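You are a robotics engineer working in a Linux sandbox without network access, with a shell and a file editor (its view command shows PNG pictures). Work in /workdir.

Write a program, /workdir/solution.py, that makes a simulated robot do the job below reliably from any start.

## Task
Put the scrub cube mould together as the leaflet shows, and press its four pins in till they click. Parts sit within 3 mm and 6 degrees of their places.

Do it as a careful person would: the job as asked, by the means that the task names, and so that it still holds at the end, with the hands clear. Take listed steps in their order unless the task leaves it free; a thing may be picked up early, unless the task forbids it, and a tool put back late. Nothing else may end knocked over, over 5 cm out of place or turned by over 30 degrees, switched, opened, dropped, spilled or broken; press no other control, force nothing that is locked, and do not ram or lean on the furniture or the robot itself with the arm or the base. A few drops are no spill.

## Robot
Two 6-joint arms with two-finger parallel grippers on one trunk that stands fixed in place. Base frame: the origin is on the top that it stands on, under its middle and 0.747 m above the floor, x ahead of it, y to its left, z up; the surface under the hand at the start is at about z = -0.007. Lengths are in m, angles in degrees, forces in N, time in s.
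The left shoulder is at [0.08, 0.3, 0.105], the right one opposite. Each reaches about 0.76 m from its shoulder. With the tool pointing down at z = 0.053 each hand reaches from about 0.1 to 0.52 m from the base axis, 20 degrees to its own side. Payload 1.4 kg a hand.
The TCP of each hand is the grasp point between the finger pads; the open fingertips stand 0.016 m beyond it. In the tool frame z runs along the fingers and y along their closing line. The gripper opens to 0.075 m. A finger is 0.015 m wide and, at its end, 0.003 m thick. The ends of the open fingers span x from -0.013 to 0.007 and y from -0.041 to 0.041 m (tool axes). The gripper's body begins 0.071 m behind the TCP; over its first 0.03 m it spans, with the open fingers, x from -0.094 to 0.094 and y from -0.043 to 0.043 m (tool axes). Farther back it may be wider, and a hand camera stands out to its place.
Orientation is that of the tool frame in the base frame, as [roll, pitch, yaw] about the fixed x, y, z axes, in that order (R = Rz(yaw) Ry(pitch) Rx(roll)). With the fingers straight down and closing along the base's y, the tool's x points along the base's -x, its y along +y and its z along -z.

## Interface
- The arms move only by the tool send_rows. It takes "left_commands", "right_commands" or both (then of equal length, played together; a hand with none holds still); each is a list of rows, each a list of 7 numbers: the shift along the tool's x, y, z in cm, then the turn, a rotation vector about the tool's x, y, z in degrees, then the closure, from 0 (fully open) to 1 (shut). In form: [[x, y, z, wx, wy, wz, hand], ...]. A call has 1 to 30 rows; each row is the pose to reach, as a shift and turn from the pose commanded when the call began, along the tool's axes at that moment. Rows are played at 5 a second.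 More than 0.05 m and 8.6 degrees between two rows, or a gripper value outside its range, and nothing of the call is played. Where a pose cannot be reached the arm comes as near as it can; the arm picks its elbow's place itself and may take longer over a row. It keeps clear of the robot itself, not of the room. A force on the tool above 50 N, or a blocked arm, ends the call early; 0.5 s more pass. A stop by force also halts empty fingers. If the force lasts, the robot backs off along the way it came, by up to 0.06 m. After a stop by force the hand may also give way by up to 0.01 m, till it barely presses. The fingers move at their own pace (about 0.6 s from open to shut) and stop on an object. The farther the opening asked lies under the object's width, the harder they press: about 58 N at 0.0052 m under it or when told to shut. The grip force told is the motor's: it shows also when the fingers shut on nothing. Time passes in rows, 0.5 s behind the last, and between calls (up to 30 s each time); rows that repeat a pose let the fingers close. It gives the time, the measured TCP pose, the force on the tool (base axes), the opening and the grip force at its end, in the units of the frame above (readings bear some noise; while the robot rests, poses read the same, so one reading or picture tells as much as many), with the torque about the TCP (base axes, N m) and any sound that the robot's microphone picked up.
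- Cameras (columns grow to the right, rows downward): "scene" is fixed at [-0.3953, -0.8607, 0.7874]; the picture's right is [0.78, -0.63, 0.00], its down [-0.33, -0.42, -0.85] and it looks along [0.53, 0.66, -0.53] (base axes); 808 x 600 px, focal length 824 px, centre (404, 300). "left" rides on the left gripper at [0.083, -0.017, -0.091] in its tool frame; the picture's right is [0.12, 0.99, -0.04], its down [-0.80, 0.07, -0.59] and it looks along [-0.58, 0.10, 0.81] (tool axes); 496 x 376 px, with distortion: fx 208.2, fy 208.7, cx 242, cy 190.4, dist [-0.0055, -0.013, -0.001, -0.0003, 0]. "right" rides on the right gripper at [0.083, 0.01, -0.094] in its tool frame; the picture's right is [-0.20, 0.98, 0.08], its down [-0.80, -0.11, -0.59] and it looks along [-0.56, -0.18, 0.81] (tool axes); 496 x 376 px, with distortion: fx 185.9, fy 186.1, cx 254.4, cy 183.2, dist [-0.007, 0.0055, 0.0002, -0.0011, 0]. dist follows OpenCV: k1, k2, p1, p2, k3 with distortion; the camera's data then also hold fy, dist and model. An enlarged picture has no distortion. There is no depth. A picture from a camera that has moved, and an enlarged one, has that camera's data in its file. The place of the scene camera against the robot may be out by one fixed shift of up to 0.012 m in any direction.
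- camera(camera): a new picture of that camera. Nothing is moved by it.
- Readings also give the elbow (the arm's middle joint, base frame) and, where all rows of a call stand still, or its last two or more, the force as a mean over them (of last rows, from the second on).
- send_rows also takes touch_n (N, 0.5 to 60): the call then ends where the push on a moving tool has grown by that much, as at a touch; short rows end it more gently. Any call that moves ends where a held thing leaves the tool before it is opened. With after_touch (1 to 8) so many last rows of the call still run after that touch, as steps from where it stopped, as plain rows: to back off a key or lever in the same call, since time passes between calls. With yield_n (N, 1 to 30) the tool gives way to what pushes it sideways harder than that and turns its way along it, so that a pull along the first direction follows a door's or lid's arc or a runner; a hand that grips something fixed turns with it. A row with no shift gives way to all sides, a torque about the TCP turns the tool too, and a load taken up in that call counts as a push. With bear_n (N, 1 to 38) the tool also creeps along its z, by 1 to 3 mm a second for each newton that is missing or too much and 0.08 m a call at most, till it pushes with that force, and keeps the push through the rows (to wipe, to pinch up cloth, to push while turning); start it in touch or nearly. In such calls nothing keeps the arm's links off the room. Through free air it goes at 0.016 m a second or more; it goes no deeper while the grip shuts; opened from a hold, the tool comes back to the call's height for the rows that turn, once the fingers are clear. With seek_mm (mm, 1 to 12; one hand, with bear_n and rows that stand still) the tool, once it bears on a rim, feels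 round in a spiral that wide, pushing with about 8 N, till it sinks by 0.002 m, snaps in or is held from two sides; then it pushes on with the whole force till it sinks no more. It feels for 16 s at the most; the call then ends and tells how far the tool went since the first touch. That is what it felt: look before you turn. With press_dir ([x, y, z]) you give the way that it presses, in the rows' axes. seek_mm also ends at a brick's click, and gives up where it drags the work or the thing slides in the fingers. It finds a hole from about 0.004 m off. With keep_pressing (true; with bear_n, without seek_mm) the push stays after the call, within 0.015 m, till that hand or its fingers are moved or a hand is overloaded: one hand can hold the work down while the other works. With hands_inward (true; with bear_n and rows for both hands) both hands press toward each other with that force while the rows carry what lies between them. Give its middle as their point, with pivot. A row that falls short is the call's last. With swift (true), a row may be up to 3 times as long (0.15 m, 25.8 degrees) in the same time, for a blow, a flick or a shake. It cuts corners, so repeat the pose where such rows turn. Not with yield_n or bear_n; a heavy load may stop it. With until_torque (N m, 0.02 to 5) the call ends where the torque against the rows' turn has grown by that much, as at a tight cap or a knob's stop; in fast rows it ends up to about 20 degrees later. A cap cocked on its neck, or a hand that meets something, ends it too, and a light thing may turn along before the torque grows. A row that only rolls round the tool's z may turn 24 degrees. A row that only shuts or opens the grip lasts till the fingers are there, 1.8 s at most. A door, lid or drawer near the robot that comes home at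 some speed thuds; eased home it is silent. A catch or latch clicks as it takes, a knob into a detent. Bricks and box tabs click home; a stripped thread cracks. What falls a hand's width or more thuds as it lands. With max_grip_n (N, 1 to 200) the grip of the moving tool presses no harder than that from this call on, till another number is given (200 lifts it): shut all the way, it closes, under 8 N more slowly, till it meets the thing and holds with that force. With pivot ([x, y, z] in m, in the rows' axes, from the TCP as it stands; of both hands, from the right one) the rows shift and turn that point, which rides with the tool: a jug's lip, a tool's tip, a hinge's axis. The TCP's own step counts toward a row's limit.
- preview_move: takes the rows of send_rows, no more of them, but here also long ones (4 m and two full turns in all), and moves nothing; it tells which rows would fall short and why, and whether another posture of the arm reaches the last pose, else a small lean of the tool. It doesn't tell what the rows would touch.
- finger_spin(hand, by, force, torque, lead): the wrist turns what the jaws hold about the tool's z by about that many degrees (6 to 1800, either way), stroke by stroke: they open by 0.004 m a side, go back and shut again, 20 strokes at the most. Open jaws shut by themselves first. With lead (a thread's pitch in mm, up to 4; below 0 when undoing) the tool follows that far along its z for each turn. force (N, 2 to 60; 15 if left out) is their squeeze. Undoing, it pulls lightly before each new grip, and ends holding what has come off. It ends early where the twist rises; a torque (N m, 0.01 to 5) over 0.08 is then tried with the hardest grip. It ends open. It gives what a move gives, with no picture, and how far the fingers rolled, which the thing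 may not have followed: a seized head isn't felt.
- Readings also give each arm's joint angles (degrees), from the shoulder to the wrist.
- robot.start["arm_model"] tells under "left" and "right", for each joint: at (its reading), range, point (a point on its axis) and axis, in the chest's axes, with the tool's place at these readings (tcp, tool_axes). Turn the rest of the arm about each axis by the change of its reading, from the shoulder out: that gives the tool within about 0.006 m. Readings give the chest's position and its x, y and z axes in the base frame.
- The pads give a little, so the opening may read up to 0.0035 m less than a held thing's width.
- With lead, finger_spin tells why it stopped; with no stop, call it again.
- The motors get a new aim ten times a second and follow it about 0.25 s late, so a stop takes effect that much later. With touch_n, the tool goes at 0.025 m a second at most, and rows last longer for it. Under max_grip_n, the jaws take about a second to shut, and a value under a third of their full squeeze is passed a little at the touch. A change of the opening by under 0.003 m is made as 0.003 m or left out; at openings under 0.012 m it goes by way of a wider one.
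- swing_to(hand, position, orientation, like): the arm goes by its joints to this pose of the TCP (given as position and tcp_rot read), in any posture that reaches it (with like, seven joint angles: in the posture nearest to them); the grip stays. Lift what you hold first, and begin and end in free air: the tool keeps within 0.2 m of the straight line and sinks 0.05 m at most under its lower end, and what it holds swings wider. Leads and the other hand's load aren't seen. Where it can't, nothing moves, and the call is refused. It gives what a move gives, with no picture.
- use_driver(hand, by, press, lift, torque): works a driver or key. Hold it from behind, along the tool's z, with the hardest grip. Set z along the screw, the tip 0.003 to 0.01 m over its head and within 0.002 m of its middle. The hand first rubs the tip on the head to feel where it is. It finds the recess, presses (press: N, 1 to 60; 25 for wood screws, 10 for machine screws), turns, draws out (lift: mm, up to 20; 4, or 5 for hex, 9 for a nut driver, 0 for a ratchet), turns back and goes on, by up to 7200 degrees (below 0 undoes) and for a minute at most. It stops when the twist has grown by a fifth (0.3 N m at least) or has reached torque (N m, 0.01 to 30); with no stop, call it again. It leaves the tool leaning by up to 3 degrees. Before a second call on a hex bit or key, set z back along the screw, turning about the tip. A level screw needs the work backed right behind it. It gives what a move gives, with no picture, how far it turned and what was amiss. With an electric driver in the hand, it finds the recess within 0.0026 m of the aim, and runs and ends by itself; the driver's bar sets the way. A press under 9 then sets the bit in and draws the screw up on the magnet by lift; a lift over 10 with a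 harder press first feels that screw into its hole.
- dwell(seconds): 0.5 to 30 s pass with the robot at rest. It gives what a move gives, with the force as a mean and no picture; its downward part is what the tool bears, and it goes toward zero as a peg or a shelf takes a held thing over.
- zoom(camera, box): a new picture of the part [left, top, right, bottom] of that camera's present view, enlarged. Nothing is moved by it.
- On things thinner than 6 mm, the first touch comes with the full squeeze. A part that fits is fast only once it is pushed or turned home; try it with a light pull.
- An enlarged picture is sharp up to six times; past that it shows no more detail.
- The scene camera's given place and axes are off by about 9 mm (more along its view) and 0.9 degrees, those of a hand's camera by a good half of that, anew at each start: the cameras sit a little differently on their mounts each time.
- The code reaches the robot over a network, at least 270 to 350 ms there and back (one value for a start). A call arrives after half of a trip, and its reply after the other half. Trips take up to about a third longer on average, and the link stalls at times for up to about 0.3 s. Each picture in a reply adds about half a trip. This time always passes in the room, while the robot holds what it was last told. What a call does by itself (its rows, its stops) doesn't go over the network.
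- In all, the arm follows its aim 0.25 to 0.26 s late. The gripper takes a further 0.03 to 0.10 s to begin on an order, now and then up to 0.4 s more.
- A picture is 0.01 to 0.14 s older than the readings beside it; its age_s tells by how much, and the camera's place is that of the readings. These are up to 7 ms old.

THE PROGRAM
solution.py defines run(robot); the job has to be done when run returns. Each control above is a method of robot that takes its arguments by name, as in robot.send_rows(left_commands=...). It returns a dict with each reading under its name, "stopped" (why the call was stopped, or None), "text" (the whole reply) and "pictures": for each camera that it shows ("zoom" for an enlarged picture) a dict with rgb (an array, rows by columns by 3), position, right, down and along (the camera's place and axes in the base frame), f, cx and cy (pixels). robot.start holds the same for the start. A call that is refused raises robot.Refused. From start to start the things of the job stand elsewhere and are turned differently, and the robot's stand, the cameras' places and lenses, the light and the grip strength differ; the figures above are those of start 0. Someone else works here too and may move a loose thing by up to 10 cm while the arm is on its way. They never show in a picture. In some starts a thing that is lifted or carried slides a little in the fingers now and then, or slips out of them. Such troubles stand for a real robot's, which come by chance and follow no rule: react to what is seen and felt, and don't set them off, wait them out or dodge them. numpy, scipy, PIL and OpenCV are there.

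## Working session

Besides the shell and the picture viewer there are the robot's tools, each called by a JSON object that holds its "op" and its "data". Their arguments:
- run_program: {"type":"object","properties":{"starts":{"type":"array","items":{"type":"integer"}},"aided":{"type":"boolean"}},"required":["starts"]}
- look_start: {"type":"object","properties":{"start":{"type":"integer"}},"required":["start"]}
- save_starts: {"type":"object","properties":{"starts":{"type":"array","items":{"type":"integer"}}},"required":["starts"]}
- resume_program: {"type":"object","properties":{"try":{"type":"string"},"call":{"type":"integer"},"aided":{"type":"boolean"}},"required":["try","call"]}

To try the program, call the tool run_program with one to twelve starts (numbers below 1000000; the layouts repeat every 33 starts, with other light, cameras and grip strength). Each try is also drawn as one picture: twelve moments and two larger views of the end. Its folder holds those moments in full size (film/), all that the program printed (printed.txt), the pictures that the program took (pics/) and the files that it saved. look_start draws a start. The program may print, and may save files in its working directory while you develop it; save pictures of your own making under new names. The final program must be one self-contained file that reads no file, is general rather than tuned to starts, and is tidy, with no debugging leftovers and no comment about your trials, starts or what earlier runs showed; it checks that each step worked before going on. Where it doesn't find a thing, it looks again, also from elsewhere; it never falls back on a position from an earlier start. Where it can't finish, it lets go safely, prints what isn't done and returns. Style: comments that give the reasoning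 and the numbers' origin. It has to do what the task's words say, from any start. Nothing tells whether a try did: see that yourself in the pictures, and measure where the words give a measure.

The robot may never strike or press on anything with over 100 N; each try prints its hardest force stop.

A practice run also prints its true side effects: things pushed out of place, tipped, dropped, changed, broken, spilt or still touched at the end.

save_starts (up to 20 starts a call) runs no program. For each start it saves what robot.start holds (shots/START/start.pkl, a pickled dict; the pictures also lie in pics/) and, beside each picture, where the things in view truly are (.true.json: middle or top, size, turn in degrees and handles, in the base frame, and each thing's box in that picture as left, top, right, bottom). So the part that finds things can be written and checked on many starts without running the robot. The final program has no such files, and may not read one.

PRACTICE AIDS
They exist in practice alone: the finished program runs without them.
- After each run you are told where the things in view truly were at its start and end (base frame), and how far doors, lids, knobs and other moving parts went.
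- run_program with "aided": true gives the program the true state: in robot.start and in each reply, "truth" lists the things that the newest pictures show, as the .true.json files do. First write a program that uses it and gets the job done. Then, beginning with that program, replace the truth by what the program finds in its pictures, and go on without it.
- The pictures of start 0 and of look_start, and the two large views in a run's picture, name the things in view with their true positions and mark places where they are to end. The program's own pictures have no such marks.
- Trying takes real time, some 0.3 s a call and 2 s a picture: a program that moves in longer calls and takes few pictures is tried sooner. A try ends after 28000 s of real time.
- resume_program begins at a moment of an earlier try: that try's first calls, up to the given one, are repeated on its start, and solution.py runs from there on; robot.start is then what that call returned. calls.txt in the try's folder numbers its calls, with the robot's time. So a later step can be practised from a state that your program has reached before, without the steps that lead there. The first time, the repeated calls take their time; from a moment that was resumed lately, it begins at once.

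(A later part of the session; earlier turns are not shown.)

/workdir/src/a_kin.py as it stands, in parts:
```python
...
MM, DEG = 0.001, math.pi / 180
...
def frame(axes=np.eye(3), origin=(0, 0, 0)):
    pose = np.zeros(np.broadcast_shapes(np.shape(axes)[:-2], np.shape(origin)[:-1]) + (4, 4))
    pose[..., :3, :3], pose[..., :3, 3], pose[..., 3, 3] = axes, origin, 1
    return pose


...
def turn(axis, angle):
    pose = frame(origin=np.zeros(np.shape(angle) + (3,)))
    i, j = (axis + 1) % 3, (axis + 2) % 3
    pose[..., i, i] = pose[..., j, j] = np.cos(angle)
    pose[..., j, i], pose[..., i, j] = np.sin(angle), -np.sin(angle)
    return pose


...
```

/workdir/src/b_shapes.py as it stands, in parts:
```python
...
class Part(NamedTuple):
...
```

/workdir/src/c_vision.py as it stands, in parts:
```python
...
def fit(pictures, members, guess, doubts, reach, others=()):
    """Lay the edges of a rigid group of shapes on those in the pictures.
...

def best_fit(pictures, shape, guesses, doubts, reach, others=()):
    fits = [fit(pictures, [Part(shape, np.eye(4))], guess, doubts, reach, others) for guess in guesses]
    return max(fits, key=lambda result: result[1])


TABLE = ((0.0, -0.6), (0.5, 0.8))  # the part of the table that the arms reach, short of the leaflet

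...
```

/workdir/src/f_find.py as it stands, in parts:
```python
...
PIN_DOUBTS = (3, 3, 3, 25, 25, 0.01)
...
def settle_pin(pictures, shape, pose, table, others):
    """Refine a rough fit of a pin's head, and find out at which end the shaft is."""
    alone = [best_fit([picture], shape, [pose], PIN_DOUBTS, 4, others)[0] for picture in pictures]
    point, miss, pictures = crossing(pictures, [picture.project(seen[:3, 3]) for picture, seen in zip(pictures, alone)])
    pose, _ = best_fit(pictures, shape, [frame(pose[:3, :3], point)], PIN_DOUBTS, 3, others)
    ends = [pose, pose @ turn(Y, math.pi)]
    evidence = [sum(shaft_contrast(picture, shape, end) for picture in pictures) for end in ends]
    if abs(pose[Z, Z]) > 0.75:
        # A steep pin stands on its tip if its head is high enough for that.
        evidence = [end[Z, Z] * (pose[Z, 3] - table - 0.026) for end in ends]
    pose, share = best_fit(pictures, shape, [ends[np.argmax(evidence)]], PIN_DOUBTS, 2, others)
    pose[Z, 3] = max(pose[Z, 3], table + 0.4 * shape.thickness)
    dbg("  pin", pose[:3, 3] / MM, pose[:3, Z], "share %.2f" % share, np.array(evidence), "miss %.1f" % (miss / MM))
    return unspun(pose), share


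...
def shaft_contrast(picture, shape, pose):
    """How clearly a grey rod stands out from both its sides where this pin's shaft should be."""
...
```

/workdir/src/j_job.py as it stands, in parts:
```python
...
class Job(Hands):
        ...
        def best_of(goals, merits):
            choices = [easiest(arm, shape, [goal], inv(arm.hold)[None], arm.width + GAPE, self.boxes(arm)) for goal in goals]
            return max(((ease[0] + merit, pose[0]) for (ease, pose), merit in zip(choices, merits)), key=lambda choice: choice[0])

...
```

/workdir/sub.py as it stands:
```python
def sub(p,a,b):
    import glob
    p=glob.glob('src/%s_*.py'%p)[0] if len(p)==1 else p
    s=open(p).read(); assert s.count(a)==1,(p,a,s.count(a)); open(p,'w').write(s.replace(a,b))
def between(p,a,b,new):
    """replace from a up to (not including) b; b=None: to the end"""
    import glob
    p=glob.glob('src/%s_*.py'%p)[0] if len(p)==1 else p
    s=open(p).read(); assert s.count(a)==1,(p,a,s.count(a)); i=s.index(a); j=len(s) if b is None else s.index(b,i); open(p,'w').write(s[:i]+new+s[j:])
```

```bash
cd /workdir && cat sub.py sumr.sh pr.sh; cat exp/k20.py; cat exp/fake.py exp/fake2.py; cat exp/h3.py; cat mkresume.py; ls runs | tail -12
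```

```text
def sub(p,a,b):
    import glob
    p=glob.glob('src/%s_*.py'%p)[0] if len(p)==1 else p
    s=open(p).read(); assert s.count(a)==1,(p,a,s.count(a)); open(p,'w').write(s.replace(a,b))
def between(p,a,b,new):
    """replace from a up to (not including) b; b=None: to the end"""
    import glob
    p=glob.glob('src/%s_*.py'%p)[0] if len(p)==1 else p
    s=open(p).read(); assert s.count(a)==1,(p,a,s.count(a)); i=s.index(a); j=len(s) if b is None else s.index(b,i); open(p,'w').write(s[:i]+new+s[j:])
#!/bin/bash
for d in $(ls -d runs/$1_* | sort -V); do echo "== $d"; grep -E "SETBACK|STOP|Error|done|^wall |no base" $d/printed.txt | cut -c1-${2:-170} | sed 's/ *$//'; done
#!/bin/bash
# pr.sh run from to [exclude regex]
cut -c1-190 runs/$1/printed.txt | sed 's/ *$//' | awk -F'[][]' -v a=$2 -v b=$3 '$2>=a && $2<=b' | grep -Ev "${4:-^$}" | sed -E 's/ +/ /g'
"""re-run find_pins on logged close pairs; compare with truth"""
import sys,time; sys.path.insert(0,'.')
from dev import *
S=loadsrc(); np.set_printoptions(precision=2,suppress=True); S.keep=lambda *a,**k:None; S.dbg=lambda *a:out.append(a)
for run in sys.argv[1:]:
    log,notes=loadlog('runs/'+run); P=pics(S,log,notes)
    st=[(i,k['job']) for i,n,k in notes if n=='state']
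    pairs={}
    for i,n,k in notes:
        if n=='fit' and k['members'][0][0]=='pin' and len({u[0] for u in k['uv']})==2: pairs.setdefault(tuple(u[0] for u in k['uv']),k)
    for (a,b),k in pairs.items():
        job=[j for i,j in st if i<=a][-1]; sc=job['unit']/S.MM; shape=S.pin_shape(sc)
        others=[S.Part(S.base_shape(sc) if n=='base' else S.plate_shape(n,sc),p) for n,p in k['others']]
        out=[]; t0=time.time(); pins=S.find_pins([P[a],P[b]],shape,k['guess'][:3,3],job['table'],others)
        T=[t for l in log[a-8:b+8] for t in l[2].get('truth',[]) if t['name']=='locking pin']
        print(run,a,b,'%.1fs'%(time.time()-t0))
        for o in out: print('    ',*o[1:6])
        for p in pins:
            c=S.apply(p,(0,0,-10*job['unit']))
            if T:
                t=min(T,key=lambda t:S.norm(c-t['centre'])); print('       err',(c-t['centre'])*1000,'h %.1f'%((p[2,3]-job['table'])*1000),'tilt',t['tilt'],round(np.degrees(np.arccos(p[2,2]))))
"""kinematic dry run: no pictures; perception is bypassed"""
import sys,time; sys.path.insert(0,'exp')
from p1 import *
from scipy.spatial.transform import Rotation as R
class Fake:
    class Refused(Exception): pass
    def __init__(s,start):
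        s.start=start; s.state=dict(start); s.calls=0; s.rows=0; s.obj=0
        s.cmd={h:S.frame(R.from_euler('xyz',start[h+'_tcp_rot'],degrees=True).as_matrix(),start[h+'_position']) for h in('left','right')}
    def reply(s):
        s.calls+=1
        for h,c in s.cmd.items(): s.state[h+'_position']=c[:3,3]; s.state[h+'_tcp_rot']=R.from_matrix(c[:3,:3]).as_euler('xyz',degrees=True)
        return dict(s.state,stopped=None,text='',heard='snap')
    def swing_to(s,**k): return s.reply()
    def send_rows(s,**k):
        for h in s.cmd:
            if h+'_commands' in k:
                prev=np.eye(4); assert 1<=len(k[h+'_commands'])<=30
                for row in np.array(k[h+'_commands']):
                    m=S.motion(np.r_[row[:3]/100,row[3:6]*DEG]); t=S.twist(S.inv(prev)@m); prev=m; s.rows+=1
                    assert S.norm(t[:3])<.05 and S.norm(t[3:])<8.6*DEG and 0<=row[6]<=1,(t,row)
                    a=s.arms[h]; assert a.slack(a.joints_for(s.cmd[h]@m))>0,('limit',a.joints_for(s.cmd[h]@m)/DEG)
                s.cmd[h]=s.cmd[h]@m; s.state[h+'_gripper_width']=max((1-row[6])*.075,s.obj)
        return s.reply()
def dry(n,pins,plates=True):
    job,g=world(n,S.Job); rb=Fake(job.arms[0].robot.start); rb.arms={a.hand:a for a in job.arms}
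    for a in job.arms: a.robot=rb; a.look=lambda *x:None
    job.refit=lambda arm,part,reach:part.pose.copy(); job.see_held=lambda arm,p,r:arm.hold; job.see_mould=lambda *a:None; job.known={*S.PLATES,'pin'}
    pick=job.pick
    def pk(move): rb.obj=move.kind.width; pick(move)
    job.pick=pk
    def add(name):
        job.fetch(name); job.deliver([a for a in job.arms if a.held][0])
    for name in S.PLATES:
        while job.open_seats(name):
            if plates: add(name)
            else: job.built.append(S.Part(job.shapes[name],job.open_seats(name)[0]))
    job.loose=[S.Part(job.shapes['pin'],p) for p in pins(job,g)]
    for it in range(12):
        if not job.loose: break
        k=len(job.built); add('pin')
        if len(job.built)>k: rb.obj=0; job.rises=lambda p:np.array([-.01]); job.bring_home('pin')
    assert not job.loose,'loops'
    print(n,'calls',rb.calls,'rows',rb.rows)
def somepins(job,g,flip=0):
    import json
    out=[]; n=job.n; rng=np.random.default_rng(n+100*flip)
    for t in g('locking pin'):
        hs=np.arange(0,360,3.); tilt=t['tilt']*DEG; L=25.6*job.unit; r=9.03*job.unit
        P=S.shift(*t['centre'])@S.turn(2,hs*DEG)@S.turn(1,tilt)
        dev=np.abs((hs-t['yaw'])%180-90); cost=np.minimum((dev/(3+2*abs(t['tilt']-90)))**2,9) if rng.uniform()<.6 else np.zeros(len(hs))
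        P=P@S.shift(z=9.85*job.unit); pts=S.apply(S.inv(job.tray[0].pose)@P,job.shapes['pin'].points[::10])
        for lo,hi in job.tray[0].shape.hulls: cost+=np.maximum(np.minimum(pts-lo,hi-pts).min(-1).max(-1)/S.MM-.7,0)**2
        w=S.apply(P,job.shapes['pin'].points[::10]); cost+=np.maximum((.104-w[...,0].min(1))*1000,0)**2*(abs(t['centre'][1]-.3)<.11)
        if abs(t['tilt']-90)>5 and t['tilt']>50:
            low=S.apply(S.inv(job.tray[0].pose)@P,np.outer(np.linspace(-33,-16,8) if t['tilt']>90 else np.linspace(-15,15,8),(0,0,job.unit)))
            cost+=np.abs(np.maximum(abs(low[...,0])/job.unit-115,abs(low[...,1])/job.unit-117)).min(1)**2/4
        out.append(P[np.argmin(cost+rng.uniform(0,.01,len(hs)))])
    return out
if __name__=='__main__':
    S.dbg=lambda *a: print(*a) if a[0] in('MOVE','RELAY') else None
    np.set_printoptions(precision=1)
    for n in map(int,sys.argv[1:]):
        t0=time.time(); dry(n,somepins); print('%.0fs'%(time.time()-t0))
import sys,time; sys.path.insert(0,'exp')
from fake import *
np.set_printoptions(precision=0)
for n in map(int,sys.argv[1:]):
    out=[]
    S.dbg=lambda *a: out.append(('%s%s%s%s(%d)'%(a[2][0],a[6],'' if 14<a[8]<22 else 'S' if a[8]<14 else 'E','o'*int(abs(a[9][0])>1)+'k'*int(abs(a[9][1])>1),-float(a[3])) if a[0]=='MOVE' else 'LAY')) if a[0] in('MOVE','LAY') else None
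    keepjob=[]
    def pins(job,g): keepjob.append(job); return somepins(job,g,n//100)
    import io,contextlib
    try:
        with contextlib.redirect_stdout(io.StringIO()): dry(n%100,pins,False)
        res='ok'
    except (S.Setback,AssertionError) as e:
        job=keepjob[0]; res='FAIL %s '%e+' '.join('%s%s'%((S.inv(job.tray[0].pose)@p.pose)[:3,3]*1000,(S.inv(job.tray[0].pose)@p.pose)[:3,2]*100) for p in job.loose)
    print(n,' '.join(out),res,flush=True)
import sys; sys.path.insert(0,'exp')
from h2 import *
ims=[]
for arg in sys.argv[1:]:
    run,call=arg.split(':'); call=int(call); log,notes=loadlog('runs/'+run); job=jobat(log,notes,call); P=pics(S,log,[n for n in notes if n[0]==call])[call]
    n=[n for j,m,n in notes if m=='fit' and n['uv'][0][0]==call and len(n['members'])>1][0]
    sh=dict(job.shapes,base=job.built[0].shape); mem=[S.Part(sh[a],p) for a,p in n['members']]; oth=[S.Part(sh[a],p) for a,p in n['others']]
    res=[]
    for d in [(0,0,0),(0,0,6),(0,0,-6),(6,0,0),(-6,0,0),(0,6,0),(0,-6,0)]:
        pose,share=S.fit([P],mem,n['guess']@S.shift(*np.array(d)*MM),n['doubts'],n['reach'],oth); res.append((share,S.notes[-1][2]))
        print(arg,d,S.twist(S.inv(n['guess'])@pose)/np.repeat([MM,S.DEG],3),'%.2f'%share)
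    im=bgr(P,1.3); drawfit(im,max(res,key=lambda r:r[0])[1],1.3); ims.append(im)
mont(ims,2,'v/show.png',1)
"""usage: mkresume.py rundir call -> prints python that defines restore(robot)"""
import sys,pickle,base64
from dev import *
log,notes=loadlog(sys.argv[1]); call=int(sys.argv[2])
st=[k for i,n,k in notes if n=='state' and i==call][-1]
start=st.get('start') or {k:v for k,v in log[0][2].items() if k!='truth'}
start=dict(start); start['pictures']={k:{a:b for a,b in v.items() if a!='rgb'} for k,v in start['pictures'].items()}
print('''

def restore(robot):
    import base64, pickle, types
    start, st = pickle.loads(base64.b64decode(%r))
    for v in start['pictures'].values(): v['rgb'] = np.zeros((376, 496, 3), np.uint8)
    job = Job(types.SimpleNamespace(start=start))
    sc = st['job']['unit'] / MM
    job.shapes = {"pin": pin_shape(sc), **{n: plate_shape(n, sc) for n in PLATES}}
    sh = dict(job.shapes, base=base_shape(sc), tray=tray_shape(sc))
    for k, v in st['job'].items(): setattr(job, k, [Part(sh[n], p) for n, p in v] if k in ("built", "loose", "tray") else v)
    for a, d in zip(job.arms, st['arms']):
        a.__dict__.update(d); a.robot = robot; a.held = sh.get(a.held)
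    return job
''' % base64.b64encode(pickle.dumps((start,st))))
015_start8
015_start9
016_start0
017_start0
018_start1
018_start10
018_start13
018_start2
018_start20
018_start27
018_start4
018_start6
```

```bash
cd /workdir && cat exp/h2.py exp/h9.py exp/h7.py exp/h5.py; cat show.py
```

```text
"""which sphere is nearest to which box at a call"""
import sys; sys.path.insert(0,'.')
from dev import *
S=loadsrc(); MM=S.MM; np.set_printoptions(precision=1,suppress=True)
def jobat(log,notes,call):
    st=[n for j,m,n in notes if m=='state' and j<=call][-1]
    job=S.Job(Replay(log)); job.__dict__.update(st['job']); sc=job.unit/MM
    job.shapes={'pin':S.pin_shape(sc),**{n:S.plate_shape(n,sc) for n in S.PLATES}}; sh=dict(job.shapes,base=S.base_shape(sc),tray=S.tray_shape(sc))
    for k in('built','loose','tray'): setattr(job,k,[S.Part(sh[n],p) for n,p in getattr(job,k)])
    j=call
    while 'left_position' not in log[j][2]: j-=1
    for a,d in zip(job.arms,st['arms']):
        a.__dict__.update(d); a.held=a.held and sh[a.held]; a.read(log[j][2])
    return job
if __name__=='__main__':
  for arg in sys.argv[1:]:
    run,call,h=arg.split(':'); log,notes=loadlog('runs/'+run); job=jobat(log,notes,int(call)); a=job.arms[h=='r']
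    c,r=S.arm_spheres(a,a.joints[None],a.width); c=c[0]; out=[]
    for bi,(pose,lo,hi) in enumerate(job.boxes(a)):
        loc=S.apply(S.inv(pose),c); be=np.maximum(lo-loc,loc-hi); d=S.norm(np.maximum(be,0))+np.minimum(be.max(1),0)-r; d[:5]=1; k=d.argmin()
        out.append((d[k],lo,hi,S.apply(S.inv(a.pose),c[k])))
    print(arg,'force',a.force,'table',job.table/MM,'joints',a.joints/S.DEG)
    for d,lo,hi,p in sorted(out,key=lambda o:o[0])[:4]: print('  %.1f'%(d/MM),np.array(lo)/MM,np.array(hi)/MM,'tool',p/MM)
import sys,re; sys.path.insert(0,'exp')
from h2 import *
rows=[]
for run in sorted(glob.glob('runs/%s*'%sys.argv[1])):
    log,notes=loadlog(run); L=[l for l in open(run+'/printed.txt') if ' push ' in l]
    for k,l in enumerate(L):
        i=int(l[1:l.index(']')]); F=int(l.split()[2]); off=np.array(re.findall(r'\[(.*?)\]',l)[1].split(),float)
        if F==4: off0=off
        if k+1<len(L) and ('snap' in L[k+1] or (' push 4 ' in L[k+1] and 'snap' not in l)) and F>4:
            job=jobat(log,notes,i); a=job.arms['right_commands' in log[i][1]]; J=a.joints
            d=(S.apply(a.pose_at(J+S.SAG*a.torques(J,[(6,(0,0,.016),(0,0,.8*F))])),(0,0,.016))-S.apply(a.pose,(0,0,.016)))/MM
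            near=lambda j:min(truth(log,'locking pin',j+1),key=lambda t:S.norm(t['centre']-a.pose[:3,3]))
            print(run[9:],i,F,'off',off[:2],'first',off0[:2],'flex',d[:2],'sum',(off+d)[:2],'true tilt',near(i)['tilt'],'moved',(np.array(near(i)['centre'])-near(i-F//4-2)['centre'])[:2]/MM)
import sys; sys.path.insert(0,'exp')
from h2 import *
for arg in sys.argv[1:]:
    run,call,h=arg.split(':'); log,notes=loadlog('runs/'+run); job=jobat(log,notes,int(call)); a=job.arms[h=='r']
    print(arg,'je',a.joint_errors/S.DEG,'mount',a.mount[:3,3]/MM,'told',a.told_mount[:3,3]/MM,'w',round(a.width/MM))
    for nm,J in(('true',a.joints),('read',a.joints_for(a.reading))):
        c,r=S.arm_spheres(a,J[None],a.width); c=c[0]
        D=S.norm(c[5:,None]-c[:5])-r[5:,None]-r[:5]; i,k=np.unravel_index(D.argmin(),D.shape)
        print('   ',nm,J/S.DEG,'%.1f'%(D.min()/MM),'own',k,'sphere',i,S.apply(S.inv(a.pose_at(J)),c[5+i])/MM,'cam in shoulder',S.apply(S.inv(a.links(J)[0])@a.pose_at(J),a.mount[:3,3])/MM)
"""cumulated in-hand change by the fits vs. true pose at the first hover's end"""
import sys,re; sys.path.insert(0,'.')
from dev import *
for run in sys.argv[1:]:
    log,notes=loadlog(run); out=[]; first=False
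    for l in open(run+'/printed.txt'):
        m=re.match(r'\[(\d+)\] +(\S+) (.*)',l)
        if not m: continue
        i=int(m[1]); v=re.search(r'\[(.*?)\]',m[3])
        if m[2]=='MOVE': name=re.match(r'(.*?) (left|right)',m[3]); hand=name[2]; name=name[1]; cum=np.zeros(6); first=True; lean=re.search(r'lean (\d+)',l)[1]
        if m[2]=='held' and v: cum+=np.array(v[1].split(),float)
        if m[2]=='steer': st=np.array(v[1].split(),float); j=i; c=cum.copy()
        if m[2]=='at' and first and name!='pin':
            first=False; k=j
            while hand+'_position' not in log[k][2]: k-=1
            t=max(truth(log,name,j+1),key=lambda t:t['centre'][2]); B=truth(log,'mould base',j+1)[0]
            yaw=np.radians(t['yaw']); d=(np.array(t['centre'])-B['centre'])[:2]@(np.cos(yaw),np.sin(yaw))*1000
            out.append('%s%s%s cum(%.1f,%.1f,%.1f°) believed|x|%.1f,dh%.1f true|x|%.1f,dh%.0f'%(name[0],hand[0],lean,c[0],c[2],c[4],np.hypot(*st[:2]),abs(st[2]-st[5]),abs(d),(np.ptp(t['foot_top_z'])-t['size'][2])*1000))
    print(run); print('\n'.join('   '+'  |  '.join(out[k:k+2]) for k in range(0,len(out),2)))
"""show.py run i j k ... : logged pictures with the last fits drawn"""
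import sys
from dev import *
S=loadsrc(); a=sys.argv[1:]; k=1.0; cols=3; raw=False
while a[0].startswith('-'):
    o=a.pop(0)
    if o=='-k': k=float(a.pop(0))
    if o=='-c': cols=int(a.pop(0))
    if o=='-r': raw=True
log,notes=loadlog('runs/'+a[0]); ims=[]
for i in map(int,a[1:]):
    while not log[i][2].get("pictures"): i-=1
    im=cv2.resize(getpic(log,i)['rgb'][:,:,::-1].copy(),None,fx=k,fy=k,interpolation=cv2.INTER_CUBIC)
    fs=[n for j,m,n in notes if m=='fit' and any(u[0]==i for u in n['uv'])]
    for n in ([] if raw else fs[-2:] if len(fs)<=3 else fs[-1:]): drawfit(im,n,k,i)
    cv2.putText(im,str(i),(5,18),0,.6,(0,255,255),2); ims.append(im)
mont(ims,min(cols,len(ims)),'v/show.png',1)
```

```bash
cd /workdir && cp -r src src_018 && grep -h " mould " runs/018*/printed.txt | grep -v find | awk '{print $NF}' | python3 -c "
import sys,numpy as np
v=np.array([float(x) for x in sys.stdin if x[0]=='0']);print(len(v),np.percentile(v,[1,5,10,25,50,75]))"
grep -h " held " runs/018*/printed.txt | awk '{print $NF}' | python3 -c "
import sys,numpy as np
v=np.array([float(x) for x in sys.stdin if x[0]=='0']);print(len(v),np.percentile(v,[1,5,10,25,50,75]))"
grep -h " refit " runs/018*/printed.txt | awk '{print $NF}' | python3 -c "
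import sys,numpy as np
v=np.array([float(x) for x in sys.stdin if x[0]=='0']);print(len(v),np.percentile(v,[1,5,10,25,50,75]))"
./sumr.sh 018 130
```

```text
646 [0.608 0.71  0.79  0.84  0.86  0.89 ]
593 [0.6384 0.74   0.78   0.81   0.86   0.89  ]
211 [0.471 0.61  0.66  0.745 0.83  0.87 ]
== runs/018_start1
[147] SETBACK the long divider stood proud
[171] SETBACK the long divider stood proud
[195] SETBACK the long divider stood proud
not done: the long divider stood proud
wall 666 cpu 19 calls 196
== runs/018_start2
[71] SETBACK not all of the long plates are to be seen
[472] SETBACK the pin isn't where it was
[563] SETBACK the fingers haven't closed on the pin as they should
[618] SETBACK the pin can't be made out between the fingers
[627] SETBACK the pin can't be made out between the fingers
[632] SETBACK the pin can't be made out between the fingers
not done: the pin can't be made out between the fingers
wall 2087 cpu 155 calls 633
== runs/018_start4
[453] SETBACK the mould isn't where it was
[467] SETBACK the mould isn't where it was
[481] SETBACK the mould isn't where it was
not done: the mould isn't where it was
wall 1651 cpu 73 calls 482
== runs/018_start6
[331] SETBACK the pin isn't where it was
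[528] SETBACK the pin isn't to be seen in its place
[552] SETBACK the pin isn't to be seen in its place
[576] SETBACK the pin isn't to be seen in its place
not done: the pin isn't to be seen in its place
wall 2077 cpu 119 calls 577
== runs/018_start10
[454] SETBACK the fingers have met something beside the pin
[472] SETBACK the fingers have met something beside the pin
[490] SETBACK the fingers have met something beside the pin
not done: the fingers have met something beside the pin
wall 1682 cpu 90 calls 491
== runs/018_start13
[384] SETBACK the pin hasn't gone home
[402] SETBACK the pin hasn't gone home
[468] SETBACK the fingers have met something beside the pin
[497] SETBACK the pin isn't where it was
[699] SETBACK the mould isn't where it was
[715] SETBACK the mould isn't where it was
[731] SETBACK the mould isn't where it was
not done: the mould isn't where it was
wall 2705 cpu 282 calls 732
== runs/018_start20
[427] STOP None ["left hand out of reach, approached as far as the arm can: row 3 (row 3: the arm would meet the robot's body; sho
[427] SETBACK the left arm was stopped: out of reach
[507] STOP None ["left hand out of reach, approached as far as the arm can: row 2 (row 2: the arm would meet the robot's body; sho
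[507] SETBACK the left arm was stopped: out of reach
[524] STOP None ["left hand out of reach, approached as far as the arm can: row 4 (row 4: the arm would meet the robot's body; sho
[524] SETBACK the left arm was stopped: out of reach
[541] STOP None ["left hand out of reach, approached as far as the arm can: row 3 (row 3: the arm would meet the robot's body; sho
[541] SETBACK the left arm was stopped: out of reach
not done: the left arm was stopped: out of reach
wall 1984 cpu 128 calls 542
== runs/018_start27
[500] SETBACK the fingers have met something beside the pin
[511] SETBACK no arm can take a pin from where it is
[523] SETBACK no arm can take a pin from where it is
not done: no arm can take a pin from where it is
wall 1862 cpu 91 calls 524
```

```bash
cd /workdir && cat > /tmp/e1.py <<'EOF'
import sys; sys.path.insert(0,'.')
from sub import *
between('c','def best_fit(','TABLE = ','''def best_of(fits):
    return max(fits, key=lambda result: result[1])


def best_fit(pictures, shape, guesses, doubts, reach, others=()):
    return best_of(fit(pictures, [Part(shape, np.eye(4))], guess, doubts, reach, others) for guess in guesses)


def fit_near(pictures, members, guess, doubts, reach, others=()):
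    """A fit that, while poor, is begun again from places all round, for as long as that makes it better."""
    best = fit(pictures, members, guess, doubts, reach, others)
    while best[1] < 0.8:
        guesses = guess @ frame(origin=reach * MM * np.r_[np.eye(3), -np.eye(3)])
        guess, share = best_of(fit(pictures, members, near, doubts, reach, others) for near in guesses)
        if share < best[1] + 0.02:
            break
        best = guess, share
    return best


''')
sub('c','TABLE = ((0.0, -0.6), (0.5, 0.8))','TABLE = ((0.0, -0.6), (0.46, 0.8))')
between('f','    ends = [pose, pose @ turn(Y, math.pi)]','    pose[Z, 3] = max(','''    ends = [best_fit(pictures, shape, [end], PIN_DOUBTS, 2, others) for end in (pose, pose @ turn(Y, math.pi))]
    evidence = [share + 0.3 * sum(shaft_contrast(picture, shape, end) for picture in pictures) for end, share in ends]
    if abs(pose[Z, Z]) > 0.75:
        # A steep pin stands on its tip if its head is high enough for that.
        evidence = [end[Z, Z] * (pose[Z, 3] - table - 0.026) for end, _ in ends]
    pose, share = ends[np.argmax(evidence)]
''')
sub('f','"share %.2f" % share, np.array(evidence),','np.array([e[1] for e in ends]), np.array(evidence),')
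EOF
python3 /tmp/e1.py && (python3 exp/k20.py 018_start2 018_start4 018_start6 018_start10 > /tmp/a.txt & python3 exp/k20.py 018_start13 018_start20 018_start27 > /tmp/b.txt; wait; cat /tmp/a.txt /tmp/b.txt | grep -v " err " | awk '/^018/{h=$1" "$2;next}{print h,$0}' | sed -E 's/ +/ /g' | python3 -c "
import sys,re,numpy as np
for l in sys.stdin:
    v=[np.array(x.split(),float) for x in re.findall(r'\[(.*?)\]',l)]
    if abs(v[1][2])<.75: print(l.split()[0][4:],l.split()[1],v[0].round(),v[1],v[2],v[3])
")
```

```text
start2 384 [235. 275.   6.] [-0.12 -0.99 -0.  ] [0.61 0.8 ] [0.61 0.8 ]
start2 403 [310. 535.   0.] [ 1.   -0.04 -0.03] [0.87 0.61] [1.11 0.61]
start2 407 [198. 518.   0.] [-1.    0.02 -0.  ] [0.62 0.93] [0.62 1.15]
start2 483 [236. 275.   9.] [-0.11 -0.98  0.16] [0.42 0.49] [0.42 0.49]
start2 483 [236. 274.   1.] [-0.05 -0.7   0.72] [0.37 0.37] [0.41 0.37]
start2 483 [236. 274.   6.] [0.12 0.85 0.51] [0.4  0.36] [0.4  0.36]
start2 483 [235. 273.   0.] [-0.12 -0.99  0.06] [0.55 0.44] [0.55 0.44]
start2 495 [310. 536.   0.] [ 1.   -0.04 -0.03] [0.9  0.64] [1.13 0.64]
start2 573 [366. 316.   4.] [-0.63  0.78 -0.01] [0.82 0.66] [0.82 0.66]
start2 577 [235. 271.   2.] [-0.11 -0.99  0.08] [0.5  0.38] [0.5  0.38]
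start2 577 [236. 273.  11.] [-0.11 -0.98  0.15] [0.51 0.41] [0.51 0.41]
start4 337 [261. 481.   1.] [-0.71  0.7  -0.11] [0.89 0.68] [1.14 0.68]
start4 341 [263. 355.   5.] [-0.07 -1.   -0.02] [0.78 0.62] [0.8  0.62]
start6 306 [130. 355.   2.] [ 0.25  0.95 -0.16] [0.6  0.51] [0.62 0.51]
start6 310 [187. 224.   5.] [ 0.14 -0.99  0.01] [0.88 0.67] [0.98 0.67]
start6 315 [119. 213.   5.] [-0.99 -0.03 -0.16] [0.87 0.71] [0.92 0.71]
start6 342 [130. 355.   2.] [ 0.25  0.95 -0.16] [0.62 0.53] [0.64 0.53]
start6 346 [187. 223.   5.] [ 0.14 -0.99  0.01] [0.89 0.67] [0.99 0.68]
start6 351 [119. 213.   5.] [-0.99 -0.03 -0.17] [0.85 0.69] [0.9  0.69]
start10 303 [192. 495.  10.] [0.03 0.98 0.2 ] [0.83 0.59] [1.08 0.59]
start10 313 [194. 359.   6.] [ 0.02 -1.   -0.  ] [0.6  0.78] [0.64 0.94]
start10 464 [195. 359.   6.] [ 0.01 -1.   -0.  ] [0.63 0.76] [0.67 0.91]
start10 482 [195. 359.   7.] [ 0.01 -1.   -0.01] [0.63 0.78] [0.67 0.93]
start13 326 [120. 236.   5.] [ 0.19  0.98 -0.03] [0.77 0.52] [0.96 0.52]
start13 330 [159. 370.   2.] [ 1. -0. -0.] [0.88 0.66] [1.09 0.66]
start13 337 [195. 371.   1.] [-0.96 -0.27 -0.02] [0.64 0.87] [0.64 1.12]
start13 432 [120. 236.   5.] [0.18 0.98 0.  ] [0.83 0.59] [0.99 0.59]
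start13 436 [160. 369.   2.] [ 1.   -0.01  0.02] [0.89 0.67] [1.1  0.67]
start13 443 [195. 371.   1.] [-0.97 -0.26 -0.01] [0.64 0.84] [0.64 1.06]
start13 481 [264. 262.   5.] [-0.58  0.82 -0.02] [0.86 0.64] [0.86 0.64]
start13 486 [121. 236.   1.] [0.2  0.98 0.02] [0.78 0.59] [0.95 0.59]
start13 490 [159. 369.   2.] [ 1.    0.   -0.01] [0.88 0.62] [1.08 0.62]
start13 507 [323. 277.   4.] [-0.61  0.79 -0.01] [0.78 0.65] [0.82 0.65]
start13 512 [159. 372.   3.] [ 1.    0.   -0.03] [0.86 0.56] [1.03 0.56]
start13 518 [120. 236.   1.] [ 0.19  0.98 -0.01] [0.92 0.64] [1.1  0.64]
start20 318 [165. 289.   9.] [ 0.07 -1.    0.04] [0.61 0.83] [0.65 1.1 ]
start20 322 [198. 374.   3.] [-0.1  -0.99 -0.04] [0.67 0.89] [0.67 1.06]
start20 441 [200. 374.   5.] [-0.1  -0.99 -0.03] [0.83 0.53] [1.   0.53]
start20 447 [165. 289.   8.] [ 0.08 -1.    0.03] [0.62 0.82] [0.7  1.11]
start20 518 [166. 288.   8.] [ 0.11 -0.99 -0.  ] [0.61 0.86] [0.66 1.15]
start20 535 [166. 288.   8.] [ 0.11 -0.99 -0.  ] [0.66 0.85] [0.73 1.11]
start27 307 [207. 378.  12.] [0.09 1.   0.  ] [0.86 0.68] [1.08 0.69]
start27 318 [157. 299.   9.] [-0.02  1.    0.01] [0.83 0.58] [1.04 0.58]
start27 509 [216. 382.  12.] [ 0.1   0.99 -0.  ] [0.85 0.68] [1.06 0.69]
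start27 520 [217. 381.  13.] [0.1  0.99 0.01] [0.84 0.69] [1.06 0.7 ]
```

```bash
cd /workdir && grep -A1 -E "^018_start2 (384|483|577)|018_start6 306" /tmp/a.txt | grep ^018; python3 show.py -r -k 0.6 -c 4 018_start2 384 387 483 485 577 580
```

```text
018_start2 384 387 4.2s
018_start2 483 485 5.2s
018_start2 577 579 4.5s
018_start6 306 308 5.0s
```

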